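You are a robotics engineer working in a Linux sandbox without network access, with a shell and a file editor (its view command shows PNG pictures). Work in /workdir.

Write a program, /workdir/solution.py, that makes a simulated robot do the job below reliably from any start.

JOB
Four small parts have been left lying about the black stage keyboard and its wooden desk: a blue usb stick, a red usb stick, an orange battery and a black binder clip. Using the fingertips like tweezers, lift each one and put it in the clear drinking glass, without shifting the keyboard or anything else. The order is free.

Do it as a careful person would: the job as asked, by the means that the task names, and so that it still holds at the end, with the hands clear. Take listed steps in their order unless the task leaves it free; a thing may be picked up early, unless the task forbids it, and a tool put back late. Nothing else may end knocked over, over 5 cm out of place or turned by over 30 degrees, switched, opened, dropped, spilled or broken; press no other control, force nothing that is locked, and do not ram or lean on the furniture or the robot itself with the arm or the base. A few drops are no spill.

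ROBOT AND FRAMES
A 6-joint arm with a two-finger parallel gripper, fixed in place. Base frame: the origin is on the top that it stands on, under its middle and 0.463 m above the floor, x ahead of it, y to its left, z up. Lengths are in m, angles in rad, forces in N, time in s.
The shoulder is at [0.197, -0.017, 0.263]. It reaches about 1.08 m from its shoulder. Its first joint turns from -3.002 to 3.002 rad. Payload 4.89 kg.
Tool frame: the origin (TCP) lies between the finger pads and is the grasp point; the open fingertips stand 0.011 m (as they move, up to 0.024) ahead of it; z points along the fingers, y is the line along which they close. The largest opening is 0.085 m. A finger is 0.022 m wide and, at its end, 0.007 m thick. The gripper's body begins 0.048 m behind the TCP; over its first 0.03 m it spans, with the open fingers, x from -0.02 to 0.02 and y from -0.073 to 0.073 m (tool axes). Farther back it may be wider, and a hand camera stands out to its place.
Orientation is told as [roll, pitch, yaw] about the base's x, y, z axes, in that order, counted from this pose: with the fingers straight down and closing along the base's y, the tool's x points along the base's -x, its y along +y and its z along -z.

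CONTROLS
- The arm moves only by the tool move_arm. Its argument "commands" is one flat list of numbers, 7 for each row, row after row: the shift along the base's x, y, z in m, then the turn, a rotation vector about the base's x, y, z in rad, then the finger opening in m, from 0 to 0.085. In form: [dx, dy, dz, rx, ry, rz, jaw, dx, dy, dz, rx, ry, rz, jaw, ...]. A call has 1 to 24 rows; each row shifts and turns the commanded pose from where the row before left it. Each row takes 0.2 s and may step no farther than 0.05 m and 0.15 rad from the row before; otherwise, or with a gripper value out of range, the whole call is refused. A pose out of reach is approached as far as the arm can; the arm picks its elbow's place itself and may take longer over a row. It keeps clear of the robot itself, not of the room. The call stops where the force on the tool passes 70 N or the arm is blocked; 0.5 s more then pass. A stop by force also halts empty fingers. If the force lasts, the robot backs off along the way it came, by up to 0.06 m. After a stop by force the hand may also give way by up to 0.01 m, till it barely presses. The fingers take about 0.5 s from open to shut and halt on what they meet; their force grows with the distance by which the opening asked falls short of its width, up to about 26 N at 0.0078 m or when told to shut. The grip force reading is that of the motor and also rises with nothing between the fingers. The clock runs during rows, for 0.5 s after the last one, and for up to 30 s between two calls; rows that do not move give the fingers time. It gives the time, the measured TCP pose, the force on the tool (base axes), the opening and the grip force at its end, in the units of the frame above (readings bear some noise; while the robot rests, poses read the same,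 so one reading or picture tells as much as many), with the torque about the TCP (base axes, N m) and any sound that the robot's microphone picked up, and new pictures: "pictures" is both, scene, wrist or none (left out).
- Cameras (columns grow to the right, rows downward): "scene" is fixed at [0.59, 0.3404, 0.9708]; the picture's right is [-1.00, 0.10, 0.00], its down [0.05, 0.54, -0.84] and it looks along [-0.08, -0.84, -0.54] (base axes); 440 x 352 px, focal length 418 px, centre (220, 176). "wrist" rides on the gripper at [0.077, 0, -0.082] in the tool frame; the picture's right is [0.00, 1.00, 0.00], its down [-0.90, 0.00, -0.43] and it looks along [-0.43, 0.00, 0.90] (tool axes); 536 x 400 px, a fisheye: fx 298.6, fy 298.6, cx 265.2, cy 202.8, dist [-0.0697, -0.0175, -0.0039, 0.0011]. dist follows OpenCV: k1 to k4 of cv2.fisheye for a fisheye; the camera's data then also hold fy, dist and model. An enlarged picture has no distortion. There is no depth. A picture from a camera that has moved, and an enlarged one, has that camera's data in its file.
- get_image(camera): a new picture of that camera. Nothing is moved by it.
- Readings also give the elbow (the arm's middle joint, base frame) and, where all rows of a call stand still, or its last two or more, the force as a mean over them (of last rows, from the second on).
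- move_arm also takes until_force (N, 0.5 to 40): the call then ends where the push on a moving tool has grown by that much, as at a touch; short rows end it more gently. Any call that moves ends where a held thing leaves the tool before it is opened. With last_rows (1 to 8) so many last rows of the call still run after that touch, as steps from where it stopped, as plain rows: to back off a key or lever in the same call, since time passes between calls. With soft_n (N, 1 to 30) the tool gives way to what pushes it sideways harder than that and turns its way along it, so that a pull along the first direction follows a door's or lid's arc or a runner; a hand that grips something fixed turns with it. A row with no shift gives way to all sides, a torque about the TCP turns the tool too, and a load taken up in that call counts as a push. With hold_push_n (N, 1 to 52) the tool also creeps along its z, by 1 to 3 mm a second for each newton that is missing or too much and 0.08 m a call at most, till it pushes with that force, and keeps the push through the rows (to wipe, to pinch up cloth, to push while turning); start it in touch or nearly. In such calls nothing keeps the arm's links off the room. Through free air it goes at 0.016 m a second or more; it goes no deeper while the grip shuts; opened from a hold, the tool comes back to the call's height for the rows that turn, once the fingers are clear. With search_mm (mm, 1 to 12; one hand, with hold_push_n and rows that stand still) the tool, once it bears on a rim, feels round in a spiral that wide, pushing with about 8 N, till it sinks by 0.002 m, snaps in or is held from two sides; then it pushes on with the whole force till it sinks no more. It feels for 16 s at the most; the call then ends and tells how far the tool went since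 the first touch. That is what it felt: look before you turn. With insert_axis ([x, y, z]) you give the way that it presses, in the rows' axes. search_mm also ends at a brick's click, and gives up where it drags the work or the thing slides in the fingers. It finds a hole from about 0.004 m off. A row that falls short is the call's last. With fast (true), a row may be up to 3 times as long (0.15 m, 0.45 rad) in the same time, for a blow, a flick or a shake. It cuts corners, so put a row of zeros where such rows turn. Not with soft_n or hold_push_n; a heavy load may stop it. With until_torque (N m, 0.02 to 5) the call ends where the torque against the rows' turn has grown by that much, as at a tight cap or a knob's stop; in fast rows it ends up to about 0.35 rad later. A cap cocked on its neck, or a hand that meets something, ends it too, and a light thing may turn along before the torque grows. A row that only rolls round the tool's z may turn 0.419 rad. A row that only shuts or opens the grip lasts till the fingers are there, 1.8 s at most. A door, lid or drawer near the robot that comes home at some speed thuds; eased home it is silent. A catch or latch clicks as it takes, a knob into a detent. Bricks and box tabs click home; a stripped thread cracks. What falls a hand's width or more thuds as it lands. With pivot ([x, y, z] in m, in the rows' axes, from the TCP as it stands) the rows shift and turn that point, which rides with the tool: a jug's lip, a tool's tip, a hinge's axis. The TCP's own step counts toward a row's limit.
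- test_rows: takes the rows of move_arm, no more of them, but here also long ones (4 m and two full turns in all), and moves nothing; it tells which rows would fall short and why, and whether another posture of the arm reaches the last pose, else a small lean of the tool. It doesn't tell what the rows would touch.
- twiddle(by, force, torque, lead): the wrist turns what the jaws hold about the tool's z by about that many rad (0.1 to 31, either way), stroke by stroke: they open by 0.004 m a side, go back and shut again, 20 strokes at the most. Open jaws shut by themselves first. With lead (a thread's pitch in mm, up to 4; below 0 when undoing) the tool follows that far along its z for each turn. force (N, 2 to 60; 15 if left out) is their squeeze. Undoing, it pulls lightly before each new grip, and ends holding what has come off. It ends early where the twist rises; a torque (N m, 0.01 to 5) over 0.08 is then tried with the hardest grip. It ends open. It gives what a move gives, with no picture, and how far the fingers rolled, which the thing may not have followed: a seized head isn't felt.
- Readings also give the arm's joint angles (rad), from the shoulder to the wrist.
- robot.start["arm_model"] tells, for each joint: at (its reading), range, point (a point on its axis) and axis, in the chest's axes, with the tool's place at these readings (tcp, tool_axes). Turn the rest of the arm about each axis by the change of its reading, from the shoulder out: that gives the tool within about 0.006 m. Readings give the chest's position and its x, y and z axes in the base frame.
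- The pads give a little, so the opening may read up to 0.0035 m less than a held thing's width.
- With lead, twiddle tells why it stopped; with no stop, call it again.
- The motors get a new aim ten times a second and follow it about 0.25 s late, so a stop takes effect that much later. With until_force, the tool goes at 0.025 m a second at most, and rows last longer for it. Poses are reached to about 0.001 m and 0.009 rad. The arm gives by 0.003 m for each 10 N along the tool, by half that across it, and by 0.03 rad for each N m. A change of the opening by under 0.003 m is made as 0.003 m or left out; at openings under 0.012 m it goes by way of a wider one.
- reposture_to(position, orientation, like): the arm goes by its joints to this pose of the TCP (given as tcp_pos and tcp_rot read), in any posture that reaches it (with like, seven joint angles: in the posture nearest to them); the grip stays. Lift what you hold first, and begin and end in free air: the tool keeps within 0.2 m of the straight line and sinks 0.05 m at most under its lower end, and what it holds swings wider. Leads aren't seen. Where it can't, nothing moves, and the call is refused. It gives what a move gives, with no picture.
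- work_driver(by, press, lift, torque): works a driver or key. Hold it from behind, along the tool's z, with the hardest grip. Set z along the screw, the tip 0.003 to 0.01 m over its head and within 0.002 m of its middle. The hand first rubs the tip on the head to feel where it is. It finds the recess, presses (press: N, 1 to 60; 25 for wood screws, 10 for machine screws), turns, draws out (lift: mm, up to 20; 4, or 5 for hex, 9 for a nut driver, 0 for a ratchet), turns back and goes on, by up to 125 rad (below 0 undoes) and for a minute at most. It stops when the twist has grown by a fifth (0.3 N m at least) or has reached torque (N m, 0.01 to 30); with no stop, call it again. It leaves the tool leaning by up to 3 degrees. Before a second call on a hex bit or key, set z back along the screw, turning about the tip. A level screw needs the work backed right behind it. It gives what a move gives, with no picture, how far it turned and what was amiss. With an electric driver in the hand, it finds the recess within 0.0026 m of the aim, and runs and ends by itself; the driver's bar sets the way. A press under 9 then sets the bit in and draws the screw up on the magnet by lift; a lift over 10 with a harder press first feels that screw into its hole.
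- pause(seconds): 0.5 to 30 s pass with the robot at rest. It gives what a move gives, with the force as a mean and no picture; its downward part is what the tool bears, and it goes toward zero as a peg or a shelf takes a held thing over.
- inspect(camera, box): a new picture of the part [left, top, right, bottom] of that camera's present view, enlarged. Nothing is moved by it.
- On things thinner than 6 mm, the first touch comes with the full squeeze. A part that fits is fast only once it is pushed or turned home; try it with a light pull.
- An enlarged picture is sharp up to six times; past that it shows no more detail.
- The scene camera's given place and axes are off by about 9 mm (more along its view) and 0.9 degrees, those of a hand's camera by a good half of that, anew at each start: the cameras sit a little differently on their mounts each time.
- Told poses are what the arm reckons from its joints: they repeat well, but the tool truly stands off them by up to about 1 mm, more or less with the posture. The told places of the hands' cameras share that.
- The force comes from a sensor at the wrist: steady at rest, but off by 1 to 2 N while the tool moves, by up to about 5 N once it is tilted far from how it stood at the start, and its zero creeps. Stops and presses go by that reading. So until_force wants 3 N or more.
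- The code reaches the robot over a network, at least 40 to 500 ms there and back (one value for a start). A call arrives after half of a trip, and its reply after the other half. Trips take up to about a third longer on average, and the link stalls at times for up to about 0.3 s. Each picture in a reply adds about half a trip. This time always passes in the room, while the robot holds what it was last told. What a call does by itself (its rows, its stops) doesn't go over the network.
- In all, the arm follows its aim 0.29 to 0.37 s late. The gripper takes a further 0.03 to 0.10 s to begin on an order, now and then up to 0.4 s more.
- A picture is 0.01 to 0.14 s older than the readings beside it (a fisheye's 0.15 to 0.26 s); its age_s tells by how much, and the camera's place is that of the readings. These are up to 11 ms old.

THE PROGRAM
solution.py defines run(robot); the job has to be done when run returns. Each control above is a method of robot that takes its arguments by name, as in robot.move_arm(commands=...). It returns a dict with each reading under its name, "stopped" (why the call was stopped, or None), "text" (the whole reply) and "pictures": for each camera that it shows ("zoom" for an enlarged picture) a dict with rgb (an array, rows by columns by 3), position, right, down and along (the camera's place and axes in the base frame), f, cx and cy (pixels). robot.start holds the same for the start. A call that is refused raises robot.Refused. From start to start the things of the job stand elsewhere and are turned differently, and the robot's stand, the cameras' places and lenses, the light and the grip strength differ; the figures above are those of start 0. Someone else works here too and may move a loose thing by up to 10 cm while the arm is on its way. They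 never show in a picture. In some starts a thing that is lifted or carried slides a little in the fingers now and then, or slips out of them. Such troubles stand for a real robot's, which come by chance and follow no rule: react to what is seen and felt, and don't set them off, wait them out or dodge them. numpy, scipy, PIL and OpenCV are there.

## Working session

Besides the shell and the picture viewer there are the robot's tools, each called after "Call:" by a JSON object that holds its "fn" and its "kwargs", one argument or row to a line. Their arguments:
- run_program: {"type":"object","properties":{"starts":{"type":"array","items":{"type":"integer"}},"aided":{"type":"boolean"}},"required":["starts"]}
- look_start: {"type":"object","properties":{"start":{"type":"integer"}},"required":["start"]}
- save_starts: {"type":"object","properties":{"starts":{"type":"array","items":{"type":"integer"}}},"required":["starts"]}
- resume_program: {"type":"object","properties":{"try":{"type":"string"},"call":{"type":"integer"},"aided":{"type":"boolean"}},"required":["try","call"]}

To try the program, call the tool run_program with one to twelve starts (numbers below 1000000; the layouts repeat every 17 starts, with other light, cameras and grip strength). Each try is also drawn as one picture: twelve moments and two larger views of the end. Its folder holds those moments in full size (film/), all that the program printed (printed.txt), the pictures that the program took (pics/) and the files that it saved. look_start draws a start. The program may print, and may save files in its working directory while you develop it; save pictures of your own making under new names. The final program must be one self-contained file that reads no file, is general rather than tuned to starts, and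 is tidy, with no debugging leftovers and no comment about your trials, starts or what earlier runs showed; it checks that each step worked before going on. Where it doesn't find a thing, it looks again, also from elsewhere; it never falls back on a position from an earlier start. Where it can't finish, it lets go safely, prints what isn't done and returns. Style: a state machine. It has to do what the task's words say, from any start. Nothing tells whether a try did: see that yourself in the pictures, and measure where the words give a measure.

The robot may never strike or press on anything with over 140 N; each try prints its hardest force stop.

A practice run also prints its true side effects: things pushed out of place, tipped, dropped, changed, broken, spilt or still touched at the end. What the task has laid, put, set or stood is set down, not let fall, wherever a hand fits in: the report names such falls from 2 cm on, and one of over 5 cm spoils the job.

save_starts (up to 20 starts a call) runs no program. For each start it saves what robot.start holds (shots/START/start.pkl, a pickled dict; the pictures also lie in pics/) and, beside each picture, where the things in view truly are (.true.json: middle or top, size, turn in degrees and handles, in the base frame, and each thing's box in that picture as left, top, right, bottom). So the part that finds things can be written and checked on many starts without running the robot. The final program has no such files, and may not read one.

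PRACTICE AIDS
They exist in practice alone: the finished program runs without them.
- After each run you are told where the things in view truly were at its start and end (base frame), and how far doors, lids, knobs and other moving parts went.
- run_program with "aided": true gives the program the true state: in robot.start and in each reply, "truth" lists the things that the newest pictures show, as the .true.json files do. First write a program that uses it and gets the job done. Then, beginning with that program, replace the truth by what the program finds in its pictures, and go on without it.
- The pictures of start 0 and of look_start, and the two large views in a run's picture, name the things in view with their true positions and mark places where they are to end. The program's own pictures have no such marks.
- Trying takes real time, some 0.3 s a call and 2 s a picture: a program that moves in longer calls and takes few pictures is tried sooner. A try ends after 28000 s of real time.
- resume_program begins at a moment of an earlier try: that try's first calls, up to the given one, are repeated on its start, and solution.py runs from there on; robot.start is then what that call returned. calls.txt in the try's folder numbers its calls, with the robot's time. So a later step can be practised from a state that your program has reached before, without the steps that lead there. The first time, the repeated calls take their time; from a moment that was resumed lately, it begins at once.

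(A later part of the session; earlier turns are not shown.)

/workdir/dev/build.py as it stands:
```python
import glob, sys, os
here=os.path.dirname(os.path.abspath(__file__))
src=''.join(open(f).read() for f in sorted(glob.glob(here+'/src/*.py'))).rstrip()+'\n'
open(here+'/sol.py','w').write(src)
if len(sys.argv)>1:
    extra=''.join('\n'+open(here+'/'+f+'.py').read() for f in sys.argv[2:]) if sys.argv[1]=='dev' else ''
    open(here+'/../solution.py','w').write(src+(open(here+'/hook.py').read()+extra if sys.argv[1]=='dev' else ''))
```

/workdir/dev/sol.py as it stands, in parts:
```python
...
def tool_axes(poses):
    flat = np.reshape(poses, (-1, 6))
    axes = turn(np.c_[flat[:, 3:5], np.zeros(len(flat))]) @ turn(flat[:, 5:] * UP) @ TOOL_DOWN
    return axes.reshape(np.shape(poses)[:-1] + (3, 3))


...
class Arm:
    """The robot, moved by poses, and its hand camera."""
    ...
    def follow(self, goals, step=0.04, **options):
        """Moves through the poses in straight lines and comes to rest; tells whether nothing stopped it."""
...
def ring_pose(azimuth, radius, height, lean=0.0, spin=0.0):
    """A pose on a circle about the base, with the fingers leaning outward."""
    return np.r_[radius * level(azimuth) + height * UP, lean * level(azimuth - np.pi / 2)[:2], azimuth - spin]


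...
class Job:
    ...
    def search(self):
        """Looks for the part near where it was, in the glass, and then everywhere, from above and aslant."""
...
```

Call:
{"fn": "run_program", "kwargs": {
  "starts": [23,24,25,26,27,28,29,30,31,32,33,34]
}}

```text
start 23: the program ran to its end; ended at 316 s after 141 calls; force stops 0; side effects: none; picture: runs/015_start23/film.png
truly, at the start (base frame, m): usb stick middle [0.673, -0.275, 0.419], turned 135.0 degrees; drinking glass middle [0.514, -0.405, 0.345], turned -27.0 degrees; usb stick middle [0.79, -0.194, 0.401], turned 131.0 degrees; rechargeable battery middle [0.438, -0.651, 0.309], turned 135.0 degrees; binder clip middle [0.353, -0.514, 0.31], turned 134.0 degrees; keyboard power switch middle [0.605, -0.293, 0.424], turned to 11.0 degrees (shut -11.0, open 11.0); controller play button middle [0.665, -0.407, 0.526], slid to -0.0 (shut 0.0, open 0.002); controller stop button middle [0.68, -0.393, 0.52], slid to -0.0 (shut 0.0, open 0.002); controller record button middle [0.694, -0.379, 0.515], slid to -0.0 (shut 0.0, open 0.002); white master button middle [0.592, -0.473, 0.552], slid to -0.0 (shut 0.0, open 0.002); very high a sharp key middle [0.731, -0.235, 0.396], turned to -0.0 degrees (shut 0.0, open 3.0); highest c key middle [0.727, -0.194, 0.384], turned to -0.0 degrees (shut 0.0, open 2.0); channel seven fader middle [0.676, -0.442, 0.536], slid to 0.06 (shut 0.0, open 0.06); channel seven pan knob middle [0.658, -0.458, 0.544], turned to 135.0 degrees (shut 0.0, open 270.0); channel seven bass knob middle [0.638, -0.477, 0.552], turned to 195.0 degrees (shut 0.0, open 270.0); channel seven treble knob middle [0.617, -0.496, 0.559], turned to 135.0 degrees (shut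 0.0, open 270.0)
truly, at the end (base frame, m): usb stick middle [0.522, -0.414, 0.326], turned 108.0 degrees; drinking glass middle [0.514, -0.405, 0.345], turned -27.0 degrees; usb stick middle [0.514, -0.396, 0.333], turned -174.0 degrees; rechargeable battery middle [0.529, -0.402, 0.317], turned -74.0 degrees; binder clip middle [0.509, -0.411, 0.318], turned -146.0 degrees; white master button middle [0.592, -0.473, 0.552], slid to -0.0 (shut 0.0, open 0.002); channel seven treble knob middle [0.617, -0.496, 0.559], turned to 135.0 degrees (shut 0.0, open 270.0); keyboard power switch middle [0.605, -0.293, 0.424], turned to 11.0 degrees (shut -11.0, open 11.0); channel seven bass knob middle [0.638, -0.477, 0.552], turned to 195.0 degrees (shut 0.0, open 270.0); controller play button middle [0.665, -0.407, 0.526], slid to -0.0 (shut 0.0, open 0.002); channel seven pan knob middle [0.658, -0.458, 0.544], turned to 135.0 degrees (shut 0.0, open 270.0); channel seven fader middle [0.676, -0.442, 0.536], slid to 0.06 (shut 0.0, open 0.06); channel six treble knob middle [0.636, -0.516, 0.559], turned to 165.0 degrees (shut 0.0, open 270.0); controller record button middle [0.694, -0.379, 0.515], slid to -0.0 (shut 0.0, open 0.002); channel six bass knob middle [0.656, -0.497, 0.552], turned to 225.0 degrees (shut 0.0, open 270.0); channel six pan knob middle [0.677, -0.478, 0.544], turned to 135.0 degrees (shut 0.0, open 270.0)
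truly, parts that move: keyboard power switch turns from -11 (shut) to 11 (open) degrees: 11 at the start, 11 to 11 on the way, 11 at the end; controller play button slides from 0 (shut) to 2 (open) mm: -0 at the start, -0 to -0 on the way, -0 at the end; controller stop button slides from 0 (shut) to 2 (open) mm: -0 at the start, -0 to -0 on the way, -0 at the end; controller record button slides from 0 (shut) to 2 (open) mm: -0 at the start, -0 to -0 on the way, -0 at the end; white master button slides from 0 (shut) to 2 (open) mm: -0 at the start, -0 to -0 on the way, -0 at the end; very high a sharp key turns from 0 (shut) to 3 (open) degrees: -0 at the start, -0 to -0 on the way, -0 at the end; highest c key turns from 0 (shut) to 2 (open) degrees: -0 at the start, -0 to -0 on the way, -0 at the end; channel seven fader slides from 0 (shut) to 60 (open) mm: 60 at the start, 60 to 60 on the way, 60 at the end
All four parts are in the glass.

start 24: the program ran to its end; ended at 20 s after 16 calls; force stops 0; side effects: none; picture: runs/015_start24/film.png
truly, at the start (base frame, m): usb stick middle [0.673, -0.346, 0.419], turned 135.0 degrees; drinking glass middle [0.454, -0.468, 0.345], turned -98.0 degrees; usb stick middle [0.79, -0.264, 0.401], turned 131.0 degrees; rechargeable battery middle [0.438, -0.721, 0.309], turned 135.0 degrees; binder clip middle [0.329, -0.582, 0.31], turned 55.0 degrees
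truly, at the end (base frame, m): usb stick middle [0.673, -0.346, 0.419], turned 135.0 degrees; drinking glass middle [0.454, -0.468, 0.345], turned -98.0 degrees; usb stick middle [0.79, -0.264, 0.401], turned 131.0 degrees; rechargeable battery middle [0.438, -0.721, 0.309], turned 135.0 degrees; binder clip middle [0.329, -0.582, 0.31], turned 55.0 degrees
truly, parts that move: white master button slides from 0 (shut) to 2 (open) mm: -0 at the start, -0 to -0 on the way, -0 at the end; channel seven treble knob turns from 0 (shut) to 270 (open) degrees: 135 at the start, 135 to 135 on the way, 135 at the end; channel seven bass knob turns from 0 (shut) to 270 (open) degrees: 195 at the start, 195 to 195 on the way, 195 at the end
survey: the hand didn't get where it should
survey: the hand didn't get where it should
survey: the hand didn't get where it should
survey: the hand didn't get where it should
survey: the hand didn't get where it should
survey: the hand didn't get where it should
survey: the hand didn't get where it should
survey: the hand didn't get where it should
survey: the hand didn't get where it should
survey: the hand didn't get where it should
survey: the hand didn't get where it should
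survey: the hand didn't get where it should
survey: the hand didn't get where it should
survey: the hand didn't get where it should
Not done, not in the glass: binder clip, battery, blue USB stick, red USB stick.

start 25: the program ran to its end; ended at 286 s after 158 calls; force stops 0; side effects: none; picture: runs/015_start25/film.png
truly, at the start (base frame, m): usb stick middle [0.673, -0.275, 0.419], turned 135.0 degrees; drinking glass middle [0.432, -0.487, 0.345], turned -4.0 degrees; usb stick middle [0.79, -0.194, 0.401], turned 131.0 degrees; rechargeable battery middle [0.438, -0.651, 0.309], turned 135.0 degrees; binder clip middle [0.342, -0.572, 0.31], turned -56.0 degrees; keyboard power switch middle [0.605, -0.293, 0.424], turned to 11.0 degrees (shut -11.0, open 11.0); channel seven treble knob middle [0.617, -0.496, 0.559], turned to 135.0 degrees (shut 0.0, open 270.0); channel seven bass knob middle [0.638, -0.477, 0.552], turned to 195.0 degrees (shut 0.0, open 270.0); controller play button middle [0.665, -0.407, 0.526], slid to -0.0 (shut 0.0, open 0.002); channel seven pan knob middle [0.658, -0.458, 0.544], turned to 135.0 degrees (shut 0.0, open 270.0)
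truly, at the end (base frame, m): usb stick middle [0.439, -0.483, 0.332], turned 136.0 degrees; drinking glass middle [0.432, -0.487, 0.345], turned -4.0 degrees; usb stick middle [0.43, -0.5, 0.334], turned 129.0 degrees; rechargeable battery middle [0.444, -0.475, 0.323], turned 138.0 degrees; binder clip middle [0.433, -0.483, 0.318], turned -57.0 degrees; white master button middle [0.592, -0.473, 0.552], slid to -0.0 (shut 0.0, open 0.002); channel seven treble knob middle [0.617, -0.496, 0.559], turned to 135.0 degrees (shut 0.0, open 270.0); channel seven bass knob middle [0.638, -0.477, 0.552], turned to 195.0 degrees (shut 0.0, open 270.0); channel six treble knob middle [0.636, -0.516, 0.559], turned to 165.0 degrees (shut 0.0, open 270.0); channel seven pan knob middle [0.658, -0.458, 0.544], turned to 135.0 degrees (shut 0.0, open 270.0); channel six bass knob middle [0.656, -0.497, 0.552], turned to 225.0 degrees (shut 0.0, open 270.0); keyboard power switch middle [0.605, -0.293, 0.424], turned to 11.0 degrees (shut -11.0, open 11.0); channel five treble knob middle [0.654, -0.536, 0.559], turned to 195.0 degrees (shut 0.0, open 270.0); channel six pan knob middle [0.677, -0.478, 0.544], turned to 135.0 degrees (shut 0.0, open 270.0); channel five bass knob middle [0.675, -0.517, 0.552], turned to 135.0 degrees (shut 0.0, open 270.0); channel four treble knob middle [0.673, -0.556, 0.559], turned to 225.0 degrees (shut 0.0, open 270.0)
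truly, parts that move: keyboard power switch turns from -11 (shut) to 11 (open) degrees: 11 at the start, 11 to 11 on the way, 11 at the end; channel seven treble knob turns from 0 (shut) to 270 (open) degrees: 135 at the start, 135 to 135 on the way, 135 at the end; channel seven bass knob turns from 0 (shut) to 270 (open) degrees: 195 at the start, 195 to 195 on the way, 195 at the end; controller play button slides from 0 (shut) to 2 (open) mm: -0 at the start, -0 to -0 on the way, -0 at the end; channel seven pan knob turns from 0 (shut) to 270 (open) degrees: 135 at the start, 135 to 135 on the way, 135 at the end; channel six treble knob turns from 0 (shut) to 270 (open) degrees: 165 at the start, 165 to 165 on the way, 165 at the end; channel six bass knob turns from 0 (shut) to 270 (open) degrees: 225 at the start, 225 to 225 on the way, 225 at the end; channel seven fader slides from 0 (shut) to 60 (open) mm: 60 at the start, 60 to 60 on the way, 60 at the end
pinch: the battery slipped out of the fingers
insert: the red USB stick slipped out of the fingers
All four parts are in the glass.

start 26: the program ran to its end; ended at 16 s after 15 calls; force stops 0; side effects: none; picture: runs/015_start26/film.png
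truly, at the start (base frame, m): usb stick middle [0.673, -0.275, 0.419], turned 135.0 degrees; drinking glass middle [0.402, -0.503, 0.345], turned 166.0 degrees; usb stick middle [0.79, -0.194, 0.401], turned 131.0 degrees; rechargeable battery middle [0.438, -0.651, 0.309], turned 135.0 degrees; binder clip middle [0.28, -0.532, 0.31], turned 134.0 degrees
truly, at the end (base frame, m): usb stick middle [0.673, -0.275, 0.419], turned 135.0 degrees; drinking glass middle [0.402, -0.503, 0.345], turned 166.0 degrees; usb stick middle [0.79, -0.194, 0.401], turned 131.0 degrees; rechargeable battery middle [0.438, -0.651, 0.309], turned 135.0 degrees; binder clip middle [0.28, -0.532, 0.31], turned 134.0 degrees
survey: the hand didn't get where it should
survey: the hand didn't get where it should
survey: the hand didn't get where it should
survey: the hand didn't get where it should
survey: the hand didn't get where it should
survey: the hand didn't get where it should
survey: the hand didn't get where it should
survey: the hand didn't get where it should
survey: the hand didn't get where it should
survey: the hand didn't get where it should
survey: the hand didn't get where it should
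survey: the hand didn't get where it should
survey: the hand didn't get where it should
survey: the hand didn't get where it should
Not done, not in the glass: binder clip, battery, blue USB stick, red USB stick.

start 27: the program ran to its end; ended at 274 s after 138 calls; force stops 0; side effects: none; picture: runs/015_start27/film.png
truly, at the start (base frame, m): usb stick middle [0.673, -0.346, 0.419], turned 135.0 degrees; drinking glass middle [0.436, -0.482, 0.345], turned 113.0 degrees; usb stick middle [0.79, -0.264, 0.401], turned 131.0 degrees; rechargeable battery middle [0.438, -0.721, 0.309], turned 135.0 degrees; binder clip middle [0.312, -0.644, 0.31], turned -130.0 degrees; keyboard power switch middle [0.605, -0.363, 0.424], turned to 11.0 degrees (shut -11.0, open 11.0); white master button middle [0.592, -0.544, 0.552], slid to -0.0 (shut 0.0, open 0.002)
truly, at the end (base frame, m): usb stick middle [0.441, -0.482, 0.327], turned 161.0 degrees; drinking glass middle [0.436, -0.482, 0.345], turned 113.0 degrees; usb stick middle [0.427, -0.488, 0.329], turned 170.0 degrees; rechargeable battery middle [0.452, -0.473, 0.32], turned 121.0 degrees; binder clip middle [0.433, -0.485, 0.318], turned -108.0 degrees; white master button middle [0.592, -0.544, 0.552], slid to -0.0 (shut 0.0, open 0.002); keyboard power switch middle [0.605, -0.363, 0.424], turned to 11.0 degrees (shut -11.0, open 11.0); channel seven treble knob middle [0.617, -0.566, 0.559], turned to 135.0 degrees (shut 0.0, open 270.0); channel seven bass knob middle [0.638, -0.547, 0.552], turned to 195.0 degrees (shut 0.0, open 270.0); channel seven pan knob middle [0.658, -0.528, 0.544], turned to 135.0 degrees (shut 0.0, open 270.0); channel six treble knob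 middle [0.636, -0.587, 0.559], turned to 165.0 degrees (shut 0.0, open 270.0); channel seven fader middle [0.676, -0.512, 0.536], slid to 0.06 (shut 0.0, open 0.06); channel six bass knob middle [0.656, -0.568, 0.552], turned to 225.0 degrees (shut 0.0, open 270.0); channel six pan knob middle [0.677, -0.549, 0.544], turned to 135.0 degrees (shut 0.0, open 270.0); channel five treble knob middle [0.654, -0.607, 0.559], turned to 195.0 degrees (shut 0.0, open 270.0); channel six fader middle [0.694, -0.532, 0.536], slid to 0.06 (shut 0.0, open 0.06)
truly, parts that move: keyboard power switch turns from -11 (shut) to 11 (open) degrees: 11 at the start, 11 to 11 on the way, 11 at the end; white master button slides from 0 (shut) to 2 (open) mm: -0 at the start, -0 to -0 on the way, -0 at the end; channel seven treble knob turns from 0 (shut) to 270 (open) degrees: 135 at the start, 135 to 135 on the way, 135 at the end; channel seven bass knob turns from 0 (shut) to 270 (open) degrees: 195 at the start, 195 to 195 on the way, 195 at the end; channel seven pan knob turns from 0 (shut) to 270 (open) degrees: 135 at the start, 135 to 135 on the way, 135 at the end; channel seven fader slides from 0 (shut) to 60 (open) mm: 60 at the start, 60 to 60 on the way, 60 at the end; channel six treble knob turns from 0 (shut) to 270 (open) degrees: 165 at the start, 165 to 165 on the way, 165 at the end; channel six bass knob turns from 0 (shut) to 270 (open) degrees: 225 at the start, 225 to 225 on the way, 225 at the end
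All four parts are in the glass.

start 28: the program ran to its end; ended at 359 s after 187 calls; force stops 0; side effects: none; picture: runs/015_start28/film.png
truly, at the start (base frame, m): usb stick middle [0.673, -0.275, 0.419], turned 135.0 degrees; drinking glass middle [0.42, -0.427, 0.345], turned -88.0 degrees; usb stick middle [0.79, -0.194, 0.401], turned 131.0 degrees; rechargeable battery middle [0.438, -0.651, 0.309], turned 135.0 degrees; binder clip middle [0.33, -0.537, 0.31], turned -51.0 degrees; white master button middle [0.592, -0.473, 0.552], slid to -0.0 (shut 0.0, open 0.002)
truly, at the end (base frame, m): usb stick middle [0.424, -0.421, 0.333], turned 137.0 degrees; drinking glass middle [0.42, -0.427, 0.345], turned -88.0 degrees; usb stick middle [0.476, -0.427, 0.306], turned -19.0 degrees; rechargeable battery middle [0.43, -0.413, 0.323], turned 147.0 degrees; binder clip middle [0.427, -0.424, 0.318], turned -31.0 degrees; white master button middle [0.592, -0.473, 0.552], slid to -0.0 (shut 0.0, open 0.002); channel seven treble knob middle [0.617, -0.496, 0.559], turned to 135.0 degrees (shut 0.0, open 270.0); channel seven bass knob middle [0.638, -0.477, 0.552], turned to 195.0 degrees (shut 0.0, open 270.0); channel six treble knob middle [0.636, -0.516, 0.559], turned to 165.0 degrees (shut 0.0, open 270.0); channel seven pan knob middle [0.658, -0.458, 0.544], turned to 135.0 degrees (shut 0.0, open 270.0); controller play button middle [0.665, -0.407, 0.526], slid to -0.0 (shut 0.0, open 0.002); keyboard power switch middle [0.605, -0.293, 0.424], turned to 11.0 degrees (shut -11.0, open 11.0); channel six bass knob middle [0.656, -0.497, 0.552], turned to 225.0 degrees (shut 0.0, open 270.0); channel seven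 fader middle [0.676, -0.442, 0.536], slid to 0.06 (shut 0.0, open 0.06); controller stop button middle [0.68, -0.393, 0.52], slid to -0.0 (shut 0.0, open 0.002); channel six pan knob middle [0.677, -0.478, 0.544], turned to 135.0 degrees (shut 0.0, open 270.0)
truly, parts that move: white master button slides from 0 (shut) to 2 (open) mm: -0 at the start, -0 to -0 on the way, -0 at the end; channel seven treble knob turns from 0 (shut) to 270 (open) degrees: 135 at the start, 135 to 135 on the way, 135 at the end; channel seven bass knob turns from 0 (shut) to 270 (open) degrees: 195 at the start, 195 to 195 on the way, 195 at the end; channel six treble knob turns from 0 (shut) to 270 (open) degrees: 165 at the start, 165 to 165 on the way, 165 at the end; channel six bass knob turns from 0 (shut) to 270 (open) degrees: 225 at the start, 225 to 225 on the way, 225 at the end; channel seven pan knob turns from 0 (shut) to 270 (open) degrees: 135 at the start, 135 to 135 on the way, 135 at the end; channel five treble knob turns from 0 (shut) to 270 (open) degrees: 195 at the start, 195 to 195 on the way, 195 at the end; channel seven fader slides from 0 (shut) to 60 (open) mm: 60 at the start, 60 to 60 on the way, 60 at the end
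carry: the red USB stick slipped out of the fingers
aim: no room for the hand at the red USB stick
aim: no room for the hand at the red USB stick
All four parts are in the glass.

start 29: the program ran to its end; ended at 260 s after 142 calls; force stops 0; side effects: none; picture: runs/015_start29/film.png
truly, at the start (base frame, m): usb stick middle [0.673, -0.275, 0.419], turned 135.0 degrees; drinking glass middle [0.448, -0.434, 0.345], turned 63.0 degrees; usb stick middle [0.79, -0.194, 0.401], turned 131.0 degrees; rechargeable battery middle [0.438, -0.651, 0.309], turned 135.0 degrees; binder clip middle [0.337, -0.508, 0.31], turned -68.0 degrees; keyboard power switch middle [0.605, -0.293, 0.424], turned to 11.0 degrees (shut -11.0, open 11.0); channel seven bass knob middle [0.638, -0.477, 0.552], turned to 195.0 degrees (shut 0.0, open 270.0); channel seven treble knob middle [0.617, -0.496, 0.559], turned to 135.0 degrees (shut 0.0, open 270.0); channel seven pan knob middle [0.658, -0.458, 0.544], turned to 135.0 degrees (shut 0.0, open 270.0); channel seven fader middle [0.676, -0.442, 0.536], slid to 0.06 (shut 0.0, open 0.06); very high a sharp key middle [0.731, -0.235, 0.396], turned to -0.0 degrees (shut 0.0, open 3.0); channel six bass knob middle [0.656, -0.497, 0.552], turned to 225.0 degrees (shut 0.0, open 270.0); channel six treble knob middle [0.636, -0.516, 0.559], turned to 165.0 degrees (shut 0.0, open 270.0); highest c key middle [0.727, -0.194, 0.384], turned to -0.0 degrees (shut 0.0, open 2.0); channel six pan knob middle [0.677, -0.478, 0.544], turned to 135.0 degrees (shut 0.0, open 270.0); channel six fader middle [0.694, -0.462, 0.536], slid to 0.06 (shut 0.0, open 0.06)
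truly, at the end (base frame, m): usb stick middle [0.452, -0.43, 0.331], turned 139.0 degrees; drinking glass middle [0.448, -0.434, 0.345], turned 63.0 degrees; usb stick middle [0.452, -0.431, 0.34], turned 131.0 degrees; rechargeable battery middle [0.454, -0.418, 0.32], turned 160.0 degrees; binder clip middle [0.452, -0.437, 0.318], turned -66.0 degrees; channel seven treble knob middle [0.617, -0.496, 0.559], turned to 135.0 degrees (shut 0.0, open 270.0); channel seven bass knob middle [0.638, -0.477, 0.552], turned to 195.0 degrees (shut 0.0, open 270.0); channel seven pan knob middle [0.658, -0.458, 0.544], turned to 135.0 degrees (shut 0.0, open 270.0); channel six treble knob middle [0.636, -0.516, 0.559], turned to 165.0 degrees (shut 0.0, open 270.0); keyboard power switch middle [0.605, -0.293, 0.424], turned to 11.0 degrees (shut -11.0, open 11.0); channel six bass knob middle [0.656, -0.497, 0.552], turned to 225.0 degrees (shut 0.0, open 270.0); channel seven fader middle [0.676, -0.442, 0.536], slid to 0.06 (shut 0.0, open 0.06); channel six pan knob middle [0.677, -0.478, 0.544], turned to 135.0 degrees (shut 0.0, open 270.0); channel five treble knob middle [0.654, -0.536, 0.559], turned to 195.0 degrees (shut 0.0, open 270.0); channel five bass knob middle [0.675, -0.517, 0.552], turned to 135.0 degrees (shut 0.0, open 270.0); channel six fader middle [0.694, -0.462, 0.536], slid to 0.06 (shut 0.0, open 0.06)
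truly, parts that move: keyboard power switch turns from -11 (shut) to 11 (open) degrees: 11 at the start, 11 to 11 on the way, 11 at the end; channel seven bass knob turns from 0 (shut) to 270 (open) degrees: 195 at the start, 195 to 195 on the way, 195 at the end; channel seven treble knob turns from 0 (shut) to 270 (open) degrees: 135 at the start, 135 to 135 on the way, 135 at the end; channel seven pan knob turns from 0 (shut) to 270 (open) degrees: 135 at the start, 135 to 135 on the way, 135 at the end; channel seven fader slides from 0 (shut) to 60 (open) mm: 60 at the start, 60 to 60 on the way, 60 at the end; very high a sharp key turns from 0 (shut) to 3 (open) degrees: -0 at the start, -0 to -0 on the way, -0 at the end; channel six bass knob turns from 0 (shut) to 270 (open) degrees: 225 at the start, 225 to 225 on the way, 225 at the end; channel six treble knob turns from 0 (shut) to 270 (open) degrees: 165 at the start, 165 to 165 on the way, 165 at the end
All four parts are in the glass.

start 30: the program ran to its end; ended at 275 s after 154 calls; force stops 0; side effects: none; picture: runs/015_start30/film.png
truly, at the start (base frame, m): usb stick middle [0.673, -0.275, 0.419], turned 135.0 degrees; drinking glass middle [0.489, -0.398, 0.345], turned -111.0 degrees; usb stick middle [0.79, -0.194, 0.401], turned 131.0 degrees; rechargeable battery middle [0.438, -0.651, 0.309], turned 135.0 degrees; binder clip middle [0.346, -0.503, 0.31], turned 80.0 degrees
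truly, at the end (base frame, m): usb stick middle [0.485, -0.376, 0.322], turned -103.0 degrees; drinking glass middle [0.489, -0.398, 0.345], turned -111.0 degrees; usb stick middle [0.487, -0.386, 0.326], turned 70.0 degrees; rechargeable battery middle [0.48, -0.404, 0.324], turned 178.0 degrees; binder clip middle [0.488, -0.399, 0.318], turned 60.0 degrees; white master button middle [0.592, -0.473, 0.552], slid to -0.0 (shut 0.0, open 0.002); channel seven treble knob middle [0.617, -0.496, 0.559], turned to 135.0 degrees (shut 0.0, open 270.0); keyboard power switch middle [0.605, -0.293, 0.424], turned to 11.0 degrees (shut -11.0, open 11.0); channel seven bass knob middle [0.638, -0.477, 0.552], turned to 195.0 degrees (shut 0.0, open 270.0); controller play button middle [0.665, -0.407, 0.526], slid to -0.0 (shut 0.0, open 0.002); channel seven pan knob middle [0.658, -0.458, 0.544], turned to 135.0 degrees (shut 0.0, open 270.0); controller stop button middle [0.68, -0.393, 0.52], slid to -0.0 (shut 0.0, open 0.002); channel six treble knob middle [0.636, -0.516, 0.559], turned to 165.0 degrees (shut 0.0, open 270.0); channel seven fader middle [0.676, -0.442, 0.536], slid to 0.06 (shut 0.0, open 0.06); channel six bass knob middle [0.656, -0.497, 0.552], turned to 225.0 degrees (shut 0.0, open 270.0); controller record button middle [0.694, -0.379, 0.515], slid to -0.0 (shut 0.0, open 0.002)
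truly, parts that move: white master button slides from 0 (shut) to 2 (open) mm: -0 at the start, -0 to -0 on the way, -0 at the end; channel seven treble knob turns from 0 (shut) to 270 (open) degrees: 135 at the start, 135 to 135 on the way, 135 at the end; channel six treble knob turns from 0 (shut) to 270 (open) degrees: 165 at the start, 165 to 165 on the way, 165 at the end; channel seven bass knob turns from 0 (shut) to 270 (open) degrees: 195 at the start, 195 to 195 on the way, 195 at the end; channel six bass knob turns from 0 (shut) to 270 (open) degrees: 225 at the start, 225 to 225 on the way, 225 at the end; channel five treble knob turns from 0 (shut) to 270 (open) degrees: 195 at the start, 195 to 195 on the way, 195 at the end; channel seven pan knob turns from 0 (shut) to 270 (open) degrees: 135 at the start, 135 to 135 on the way, 135 at the end; controller play button slides from 0 (shut) to 2 (open) mm: -0 at the start, -0 to -0 on the way, -0 at the end
pinch: the binder clip has been moved
All four parts are in the glass.

start 31: the program ran to its end; ended at 292 s after 139 calls; force stops 0; side effects: none; picture: runs/015_start31/film.png
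truly, at the start (base frame, m): usb stick middle [0.673, -0.275, 0.419], turned 135.0 degrees; drinking glass middle [0.535, -0.358, 0.345], turned 149.0 degrees; usb stick middle [0.79, -0.194, 0.401], turned 131.0 degrees; rechargeable battery middle [0.438, -0.651, 0.309], turned 135.0 degrees; binder clip middle [0.301, -0.544, 0.31], turned 58.0 degrees; keyboard power switch middle [0.605, -0.293, 0.424], turned to 11.0 degrees (shut -11.0, open 11.0); channel seven treble knob middle [0.617, -0.496, 0.559], turned to 135.0 degrees (shut 0.0, open 270.0)
truly, at the end (base frame, m): usb stick middle [0.551, -0.367, 0.328], turned 151.0 degrees; drinking glass middle [0.535, -0.358, 0.345], turned 149.0 degrees; usb stick middle [0.544, -0.356, 0.34], turned 134.0 degrees; rechargeable battery middle [0.534, -0.367, 0.323], turned -93.0 degrees; binder clip middle [0.532, -0.354, 0.318], turned 138.0 degrees; keyboard power switch middle [0.605, -0.293, 0.424], turned to 11.0 degrees (shut -11.0, open 11.0); controller play button middle [0.665, -0.407, 0.526], slid to -0.0 (shut 0.0, open 0.002); channel seven treble knob middle [0.617, -0.496, 0.559], turned to 135.0 degrees (shut 0.0, open 270.0); channel seven bass knob middle [0.638, -0.477, 0.552], turned to 195.0 degrees (shut 0.0, open 270.0); channel seven pan knob middle [0.658, -0.458, 0.544], turned to 135.0 degrees (shut 0.0, open 270.0); channel seven fader middle [0.676, -0.442, 0.536], slid to 0.06 (shut 0.0, open 0.06); channel six bass knob middle [0.656, -0.497, 0.552], turned to 225.0 degrees (shut 0.0, open 270.0); channel six pan knob middle [0.677, -0.478, 0.544], turned to 135.0 degrees (shut 0.0, open 270.0); channel six fader middle [0.694, -0.462, 0.536], slid to 0.06 (shut 0.0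, open 0.06); channel five treble knob middle [0.654, -0.536, 0.559], turned to 195.0 degrees (shut 0.0, open 270.0); channel five bass knob middle [0.675, -0.517, 0.552], turned to 135.0 degrees (shut 0.0, open 270.0)
truly, parts that move: keyboard power switch turns from -11 (shut) to 11 (open) degrees: 11 at the start, 11 to 11 on the way, 11 at the end; channel seven treble knob turns from 0 (shut) to 270 (open) degrees: 135 at the start, 135 to 135 on the way, 135 at the end; channel seven bass knob turns from 0 (shut) to 270 (open) degrees: 195 at the start, 195 to 195 on the way, 195 at the end; channel six bass knob turns from 0 (shut) to 270 (open) degrees: 225 at the start, 225 to 225 on the way, 225 at the end; channel seven pan knob turns from 0 (shut) to 270 (open) degrees: 135 at the start, 135 to 135 on the way, 135 at the end; channel five treble knob turns from 0 (shut) to 270 (open) degrees: 195 at the start, 195 to 195 on the way, 195 at the end; channel seven fader slides from 0 (shut) to 60 (open) mm: 60 at the start, 60 to 60 on the way, 60 at the end; channel six pan knob turns from 0 (shut) to 270 (open) degrees: 135 at the start, 135 to 135 on the way, 135 at the end
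All four parts are in the glass.

start 32: the program ran to its end; ended at 331 s after 145 calls; force stops 0; side effects: none; picture: runs/015_start32/film.png
truly, at the start (base frame, m): usb stick middle [0.673, -0.275, 0.419], turned 135.0 degrees; drinking glass middle [0.499, -0.39, 0.345], turned -14.0 degrees; usb stick middle [0.79, -0.194, 0.401], turned 131.0 degrees; rechargeable battery middle [0.438, -0.651, 0.309], turned 135.0 degrees; binder clip middle [0.291, -0.536, 0.31], turned -101.0 degrees
truly, at the end (base frame, m): usb stick middle [0.498, -0.383, 0.328], turned 149.0 degrees; drinking glass middle [0.499, -0.39, 0.345], turned -14.0 degrees; usb stick middle [0.517, -0.402, 0.324], turned -31.0 degrees; rechargeable battery middle [0.506, -0.39, 0.323], turned -121.0 degrees; binder clip middle [0.498, -0.39, 0.318], turned -121.0 degrees; channel seven treble knob middle [0.617, -0.496, 0.559], turned to 135.0 degrees (shut 0.0, open 270.0); keyboard power switch middle [0.605, -0.293, 0.424], turned to 11.0 degrees (shut -11.0, open 11.0); channel seven bass knob middle [0.638, -0.477, 0.552], turned to 195.0 degrees (shut 0.0, open 270.0); controller play button middle [0.665, -0.407, 0.526], slid to -0.0 (shut 0.0, open 0.002); channel seven pan knob middle [0.658, -0.458, 0.544], turned to 135.0 degrees (shut 0.0, open 270.0); controller stop button middle [0.68, -0.393, 0.52], slid to -0.0 (shut 0.0, open 0.002); channel seven fader middle [0.676, -0.442, 0.536], slid to 0.06 (shut 0.0, open 0.06); channel six treble knob middle [0.636, -0.516, 0.559], turned to 165.0 degrees (shut 0.0, open 270.0); controller record button middle [0.694, -0.379, 0.515], slid to -0.0 (shut 0.0, open 0.002); channel six bass knob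 middle [0.656, -0.497, 0.552], turned to 225.0 degrees (shut 0.0, open 270.0); channel six pan knob middle [0.677, -0.478, 0.544], turned to 135.0 degrees (shut 0.0, open 270.0)
truly, parts that move: channel seven treble knob turns from 0 (shut) to 270 (open) degrees: 135 at the start, 135 to 135 on the way, 135 at the end; white master button slides from 0 (shut) to 2 (open) mm: -0 at the start, -0 to -0 on the way, -0 at the end; channel seven bass knob turns from 0 (shut) to 270 (open) degrees: 195 at the start, 195 to 195 on the way, 195 at the end; channel six treble knob turns from 0 (shut) to 270 (open) degrees: 165 at the start, 165 to 165 on the way, 165 at the end; channel six bass knob turns from 0 (shut) to 270 (open) degrees: 225 at the start, 225 to 225 on the way, 225 at the end; channel seven pan knob turns from 0 (shut) to 270 (open) degrees: 135 at the start, 135 to 135 on the way, 135 at the end; channel five treble knob turns from 0 (shut) to 270 (open) degrees: 195 at the start, 195 to 195 on the way, 195 at the end; controller play button slides from 0 (shut) to 2 (open) mm: -0 at the start, -0 to -0 on the way, -0 at the end
survey: the hand didn't get where it should
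survey: the hand didn't get where it should
survey: the hand didn't get where it should
survey: the hand didn't get where it should
All four parts are in the glass.

start 33: the program ran to its end; ended at 310 s after 139 calls; force stops 0; side effects: none; picture: runs/015_start33/film.png
truly, at the start (base frame, m): usb stick middle [0.673, -0.275, 0.419], turned 135.0 degrees; drinking glass middle [0.491, -0.429, 0.345], turned -28.0 degrees; usb stick middle [0.79, -0.194, 0.401], turned 131.0 degrees; rechargeable battery middle [0.438, -0.651, 0.309], turned 135.0 degrees; binder clip middle [0.35, -0.506, 0.31], turned -6.0 degrees; keyboard power switch middle [0.605, -0.293, 0.424], turned to 11.0 degrees (shut -11.0, open 11.0); channel seven treble knob middle [0.617, -0.496, 0.559], turned to 135.0 degrees (shut 0.0, open 270.0)
truly, at the end (base frame, m): usb stick middle [0.501, -0.431, 0.33], turned 110.0 degrees; drinking glass middle [0.491, -0.428, 0.345], turned -28.0 degrees; usb stick middle [0.502, -0.431, 0.338], turned 111.0 degrees; rechargeable battery middle [0.502, -0.417, 0.321], turned -41.0 degrees; binder clip middle [0.485, -0.428, 0.318], turned -6.0 degrees; channel seven treble knob middle [0.617, -0.496, 0.559], turned to 135.0 degrees (shut 0.0, open 270.0); channel seven bass knob middle [0.638, -0.477, 0.552], turned to 195.0 degrees (shut 0.0, open 270.0); keyboard power switch middle [0.605, -0.293, 0.424], turned to 11.0 degrees (shut -11.0, open 11.0); channel seven pan knob middle [0.658, -0.458, 0.544], turned to 135.0 degrees (shut 0.0, open 270.0); channel six treble knob middle [0.636, -0.516, 0.559], turned to 165.0 degrees (shut 0.0, open 270.0); channel seven fader middle [0.676, -0.442, 0.536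], slid to 0.06 (shut 0.0, open 0.06); channel six bass knob middle [0.656, -0.497, 0.552], turned to 225.0 degrees (shut 0.0, open 270.0); channel six pan knob middle [0.677, -0.478, 0.544], turned to 135.0 degrees (shut 0.0, open 270.0); channel five treble knob middle [0.654, -0.536, 0.559], turned to 195.0 degrees (shut 0.0, open 270.0); channel six fader middle [0.694, -0.462, 0.536], slid to 0.06 (shut 0.0, open 0.06); channel five bass knob middle [0.675, -0.517, 0.552], turned to 135.0 degrees (shut 0.0, open 270.0)
truly, parts that move: keyboard power switch turns from -11 (shut) to 11 (open) degrees: 11 at the start, 11 to 11 on the way, 11 at the end; channel seven treble knob turns from 0 (shut) to 270 (open) degrees: 135 at the start, 135 to 135 on the way, 135 at the end; channel seven bass knob turns from 0 (shut) to 270 (open) degrees: 195 at the start, 195 to 195 on the way, 195 at the end; channel six treble knob turns from 0 (shut) to 270 (open) degrees: 165 at the start, 165 to 165 on the way, 165 at the end; channel six bass knob turns from 0 (shut) to 270 (open) degrees: 225 at the start, 225 to 225 on the way, 225 at the end; channel seven pan knob turns from 0 (shut) to 270 (open) degrees: 135 at the start, 135 to 135 on the way, 135 at the end; channel five treble knob turns from 0 (shut) to 270 (open) degrees: 195 at the start, 195 to 195 on the way, 195 at the end; channel six pan knob turns from 0 (shut) to 270 (open) degrees: 135 at the start, 135 to 135 on the way, 135 at the end
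All four parts are in the glass.

start 34: the program ran to its end; ended at 256 s after 140 calls; force stops 0; side effects: none; picture: runs/015_start34/film.png
truly, at the start (base frame, m): usb stick middle [0.673, -0.275, 0.419], turned 135.0 degrees; drinking glass middle [0.47, -0.462, 0.345], turned -117.0 degrees; usb stick middle [0.79, -0.194, 0.401], turned 131.0 degrees; rechargeable battery middle [0.438, -0.651, 0.309], turned 135.0 degrees; binder clip middle [0.367, -0.528, 0.31], turned -91.0 degrees
truly, at the end (base frame, m): usb stick middle [0.485, -0.477, 0.326], turned -48.0 degrees; drinking glass middle [0.47, -0.462, 0.345], turned -117.0 degrees; usb stick middle [0.472, -0.452, 0.333], turned 131.0 degrees; rechargeable battery middle [0.48, -0.453, 0.323], turned 137.0 degrees; binder clip middle [0.469, -0.458, 0.318], turned -58.0 degrees; channel seven treble knob middle [0.617, -0.496, 0.559], turned to 135.0 degrees (shut 0.0, open 270.0); channel seven bass knob middle [0.638, -0.477, 0.552], turned to 195.0 degrees (shut 0.0, open 270.0); channel six treble knob middle [0.636, -0.516, 0.559], turned to 165.0 degrees (shut 0.0, open 270.0); channel seven pan knob middle [0.658, -0.458, 0.544], turned to 135.0 degrees (shut 0.0, open 270.0); keyboard power switch middle [0.605, -0.293, 0.424], turned to 11.0 degrees (shut -11.0, open 11.0); channel six bass knob middle [0.656, -0.497, 0.552], turned to 225.0 degrees (shut 0.0, open 270.0); channel seven fader middle [0.676, -0.442, 0.536], slid to 0.06 (shut 0.0, open 0.06); channel six pan knob middle [0.677, -0.478, 0.544], turned to 135.0 degrees (shut 0.0, open 270.0); channel five treble knob middle [0.654, -0.536, 0.559], turned to 195.0 degrees (shut 0.0,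 open 270.0); channel five bass knob middle [0.675, -0.517, 0.552], turned to 135.0 degrees (shut 0.0, open 270.0); channel six fader middle [0.694, -0.462, 0.536], slid to 0.06 (shut 0.0, open 0.06)
truly, parts that move: channel seven treble knob turns from 0 (shut) to 270 (open) degrees: 135 at the start, 135 to 135 on the way, 135 at the end; channel seven bass knob turns from 0 (shut) to 270 (open) degrees: 195 at the start, 195 to 195 on the way, 195 at the end; channel six treble knob turns from 0 (shut) to 270 (open) degrees: 165 at the start, 165 to 165 on the way, 165 at the end; channel seven pan knob turns from 0 (shut) to 270 (open) degrees: 135 at the start, 135 to 135 on the way, 135 at the end; channel six bass knob turns from 0 (shut) to 270 (open) degrees: 225 at the start, 225 to 225 on the way, 225 at the end; channel five treble knob turns from 0 (shut) to 270 (open) degrees: 195 at the start, 195 to 195 on the way, 195 at the end; channel seven fader slides from 0 (shut) to 60 (open) mm: 60 at the start, 60 to 60 on the way, 60 at the end; channel six pan knob turns from 0 (shut) to 270 (open) degrees: 135 at the start, 135 to 135 on the way, 135 at the end
All four parts are in the glass.
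```

```bash
cd /workdir/runs; for s in 24 26 32; do head -12 015_start$s/trace.txt | cut -c1-220; done; grep -n -A70 "carry red" 015_start28/trace.txt | grep -v "plan_route\|plan_view" | cut -c1-220 | head -70
```

```text
[0.0 c0 r0] == survey  [ 0.1562 -0.3553  0.5812  0.001  -0.002  -0.002 ] w 0.0851
[3.0 c2 r4]    !! out of reach, approached as far as the arm can: row 7 (row 7: the arm would meet the robot's body; short by 0.004 m and 0.0 rad)
[5.2 c2 r4]    EXC Setback("the hand didn't get where it should")
[5.2 c2 r4] == recover  [-0.0116 -0.5397  0.6602 -0.101  -0.0001 -1.5899] w 0.0851
[5.2 c2 r4] == survey  [-0.0116 -0.5397  0.6602 -0.101  -0.0001 -1.5899] w 0.0851
[5.2 c3 r5]    !! out of reach, approached as far as the arm can: row 1 (row 1: the arm would meet the robot's body; short by 0.02 m and 0.105 rad)
[6.2 c3 r5]    EXC Setback("the hand didn't get where it should")
[6.2 c3 r5] == recover  [-0.0113 -0.5398  0.6602 -0.1     0.0019 -1.59  ] w 0.0851
[6.2 c3 r5] == survey  [-0.0113 -0.5398  0.6602 -0.1     0.0019 -1.59  ] w 0.0851
[6.2 c4 r5]    !! out of reach, approached as far as the arm can: row 1 (row 1: the arm would meet the robot's body; short by 0.02 m and 0.105 rad)
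[7.2 c4 r5]    EXC Setback("the hand didn't get where it should")
[7.2 c4 r5] == recover  [-0.0113 -0.5398  0.6601 -0.1     0.0019 -1.59  ] w 0.0851
[0.0 c0 r0] == survey  [ 0.083  -0.3791  0.581   0.     -0.     -0.    ] w 0.0851
[0.0 c1 r1]    !! out of reach, approached as far as the arm can: row 1 (row 1: the arm would meet the robot's body; short by 0.01 m and 0.087 rad)
[1.0 c1 r1]    EXC Setback("the hand didn't get where it should")
[1.0 c1 r1] == recover  [ 0.0838 -0.3836  0.5842  0.     -0.     -0.054 ] w 0.0851
[1.0 c1 r1] == survey  [ 0.0838 -0.3836  0.5842  0.     -0.     -0.054 ] w 0.0851
[1.0 c2 r2]    !! out of reach, approached as far as the arm can: row 1 (row 1: the arm would meet the robot's body; short by 0.015 m and 0.122 rad)
[2.0 c2 r2]    EXC Setback("the hand didn't get where it should")
[2.0 c2 r2] == recover  [ 0.0838 -0.3836  0.5841  0.     -0.     -0.052 ] w 0.0851
[2.0 c2 r2] == survey  [ 0.0838 -0.3836  0.5841  0.     -0.     -0.052 ] w 0.0851
[2.0 c3 r3]    !! out of reach, approached as far as the arm can: row 1 (row 1: the arm would meet the robot's body; short by 0.015 m and 0.122 rad)
[3.0 c3 r3]    EXC Setback("the hand didn't get where it should")
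[3.0 c3 r3] == recover  [ 0.0838 -0.3836  0.5841  0.     -0.     -0.052 ] w 0.0851
[0.0 c0 r0] == survey  [ 0.0768 -0.3804  0.5812 -0.002  -0.      0.    ] w 0.0851
[0.0 c1 r1]    !! out of reach, approached as far as the arm can: row 1 (row 1: the arm would meet the robot's body; short by 0.012 m and 0.105 rad)
[1.1 c1 r1]    EXC Setback("the hand didn't get where it should")
[1.1 c1 r1] == recover  [ 0.0769 -0.3839  0.5833  0.     -0.     -0.037 ] w 0.0851
[1.1 c1 r1] == survey  [ 0.0769 -0.3839  0.5833  0.     -0.     -0.037 ] w 0.0851
[1.1 c2 r3]    !! out of reach, approached as far as the arm can: row 1 (row 1: the arm would meet the robot's body; short by 0.009 m and 0.087 rad)
[2.3 c2 r3]    EXC Setback("the hand didn't get where it should")
[2.3 c2 r3] == recover  [ 0.0781 -0.3883  0.5857  0.     -0.     -0.08  ] w 0.0851
[2.3 c2 r3] == survey  [ 0.0781 -0.3883  0.5857  0.     -0.     -0.08  ] w 0.0851
[2.3 c3 r4]    !! out of reach, approached as far as the arm can: row 1 (row 1: the arm would meet the robot's body; short by 0.007 m and 0.07 rad)
[3.6 c3 r4]    EXC Setback("the hand didn't get where it should")
[3.6 c3 r4] == recover  [ 0.0801 -0.3943  0.5893  0.     -0.     -0.152 ] w 0.0851
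123:[270.2 c132 r446] == carry red USB stick [ 0.7897 -0.1946  0.4731 -0.0114 -0.0007 -2.419 ] w 0.0179
124-[270.2 c132 r447]    plan_insertion  [ 0.423  -0.4263  0.4322  0.      0.     -2.419 ] [ 0.423  -0.4263  0.3745  0.      0.     -2.419 ] 0.2s
126-[270.2 c133 r454]    !! heard: thud
127-[270.2 c133 r454]    !! stopped in row 19: the held thing left the tool; the commanded pose is now the measured one
128-[275.0 c133 r454]    EXC Setback('the red USB stick slipped out of the fingers')
129-[275.0 c133 r454] == recover red USB stick [ 0.4379 -0.4218  0.4418 -0.03   -0.0265 -2.417 ] w 0.0
130-[275.0 c133 r454] == choose red USB stick [ 0.4379 -0.4218  0.4418 -0.03   -0.0265 -2.417 ] w 0.0
131-[275.0 c133 r454] == search red USB stick [ 0.4379 -0.4218  0.4418 -0.03   -0.0265 -2.417 ] w 0.0
133-[276.9 c135 r458]    find_rim [57] [ 0.4217 -0.428   0.3871] 0.2s
134-[276.9 c136 r460]    spot [58] ([ 0.453  -0.4307  0.3281] [ 0.  0. 24.] 0.06) 0.1s
137-[289.0 c143 r475]    find_rim [59, 61] [ 0.4203 -0.4273  0.3871] 0.3s
138-[289.0 c143 r475]    spot [60, 62] ([ 0.4779 -0.4298  0.3041] [ 0.  0. 72.] 0.16) ([ 0.2639 -0.5418  0.2961] [  0.   0. 120.] 0.03) ([ 0.6239 -0.3718  0.3041] [  0.   0. 120.] 0.03) 0.1s
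139-[289.0 c143 r475] == aim red USB stick [ 0.3859 -0.3103  0.4871 -0.3531 -0.3571  1.1002] w 0.0853
140-[289.0 c143 r475]    EXC Setback('no room for the hand at the red USB stick')
141-[289.0 c143 r475] == recover red USB stick [ 0.3859 -0.3103  0.4871 -0.3531 -0.3571  1.1002] w 0.0853
142-[289.0 c143 r475] == choose red USB stick [ 0.3859 -0.3103  0.4871 -0.3531 -0.3571  1.1002] w 0.0853
143-[289.0 c143 r475] == search red USB stick [ 0.3859 -0.3103  0.4871 -0.3531 -0.3571  1.1002] w 0.0853
145-[293.0 c145 r480]    find_rim [63] [ 0.4207 -0.4269  0.3871] 0.2s
146-[293.0 c146 r482]    spot [64] ([ 0.4419 -0.4329  0.3281] [ 0.  0. 84.] 0.05) 0.1s
153-[321.4 c165 r520]    find_rim [71, 73, 75] [ 0.4206 -0.4273  0.3871] 0.8s
154-[321.4 c165 r520]    spot [72, 74, 76] ([ 0.4753 -0.4282  0.3041] [ 0.  0. 72.] 0.18) ([ 0.7513 -0.3242  0.4001] [  0.   0. 156.] 0.05) ([ 0.6853 -0.2562  0.4121] [  0.   0. 156.] 0.05) 0.5s
155-[321.4 c165 r520] == aim red USB stick [ 0.67   -0.2043  0.5979 -0.0054 -0.2512 -3.2097] w 0.0853
156-[321.4 c165 r520]    EXC Setback('no room for the hand at the red USB stick')
157-[321.4 c165 r520] == recover red USB stick [ 0.67   -0.2043  0.5979 -0.0054 -0.2512 -3.2097] w 0.0853
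158-[321.4 c165 r520] == choose red USB stick [ 0.67   -0.2043  0.5979 -0.0054 -0.2512 -3.2097] w 0.0853
159-[321.4 c165 r520] == search red USB stick [ 0.67   -0.2043  0.5979 -0.0054 -0.2512 -3.2097] w 0.0853
161-[327.3 c167 r526]    find_rim [77] [ 0.4209 -0.4277  0.3871] 0.2s
162-[327.3 c168 r528]    spot [78] ([ 0.4558 -0.4273  0.3281] [ 0.  0. 24.] 0.05) 0.1s
170-[352.9 c186 r562]    find_rim [85, 87, 89] [ 0.4216 -0.4258  0.3871] 0.7s
171-[352.9 c186 r563]    spot [86, 88, 90] ([ 0.4773 -0.4282  0.3041] [ 0.  0. 48.] 0.12) ([ 0.6813 -0.2442  0.4081] [  0.   0. 132.] 0.05) ([ 0.7573 -0.3202  0.4041] [  0.   0. 168.] 0.04) 0.5s
172-[352.9 c186 r563] == tick_off red USB stick [ 0.7851 -0.089   0.5853 -0.7476  0.0041 -1.1569] w 0.0853
173-[352.9 c186 r563] == choose red USB stick [ 0.7851 -0.089   0.5853 -0.7476  0.0041 -1.1569] w 0.0853
174-[352.9 c186 r563] == finish  [ 0.7851 -0.089   0.5853 -0.7476  0.0041 -1.1569] w 0.0853
175-[359.3 c187 r569] end [-4.2278 -3.4318  4.8503 -6.8304  4.0966 -1.4151] 0.3021266682257562
```

```bash
cd /workdir/dev; cat > probe.py <<'E'

def rows_between(poses):
    poses=np.array(poses); axes=tool_axes(poses)
    turns=Rotation.from_matrix(axes[1:]@np.swapaxes(axes[:-1],1,2)).as_rotvec()
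    return np.c_[np.diff(poses[:,:3],axis=0),turns,np.full(len(turns),0.085)].ravel().tolist()
def run(robot):
    import re, pickle
    np.set_printoptions(suppress=True,precision=3,linewidth=200)
    arm=Arm(robot); p=arm.pose; print(p, robot.start['joint angles'])
    for d in ([0,0,.04,0,0,0],[0,0,-.04,0,0,0],[.04,0,0,0,0,0],[-.04,0,0,0,0,0],[0,-.04,0,0,0,0],[0,0,0,0,0,.3],[0,0,0,0,0,-.3]):
        print(d, robot.test_rows(commands=rows_between([p,p+d]))['text'][:200].replace('\n',' | '))
    print(arm.follow([p+[0.15,-0.08,0.06,0,0,0],ring_pose(-1.0,0.62,0.66)]), arm.reading['text'][:100])
    p=arm.pose; out=[]
    for z in (0.45,0.66):
      for spin in (-1.5,0,1.5,2.9):
        line=''
        for r in (0.42,0.46,0.5,0.54,0.6,0.68):
            az=np.arange(-1.0,-2.15,-0.05)
            t=robot.test_rows(commands=rows_between([p]+[ring_pose(a,r,z,0,spin) for a in az]))['text']
            out.append((z,spin,r,t)); m=re.search(r'row (\d+)',t)
            line+=f" r{r}:{az[int(m[1])-1]:.2f}" if m and 'short' in t else f" r{r}:ok"
        print(z,spin,line)
    pickle.dump(out,open('probe.pkl','wb'))
E
python build.py; cat sol.py probe.py > ../solution.py
```

```text
(no output)
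```

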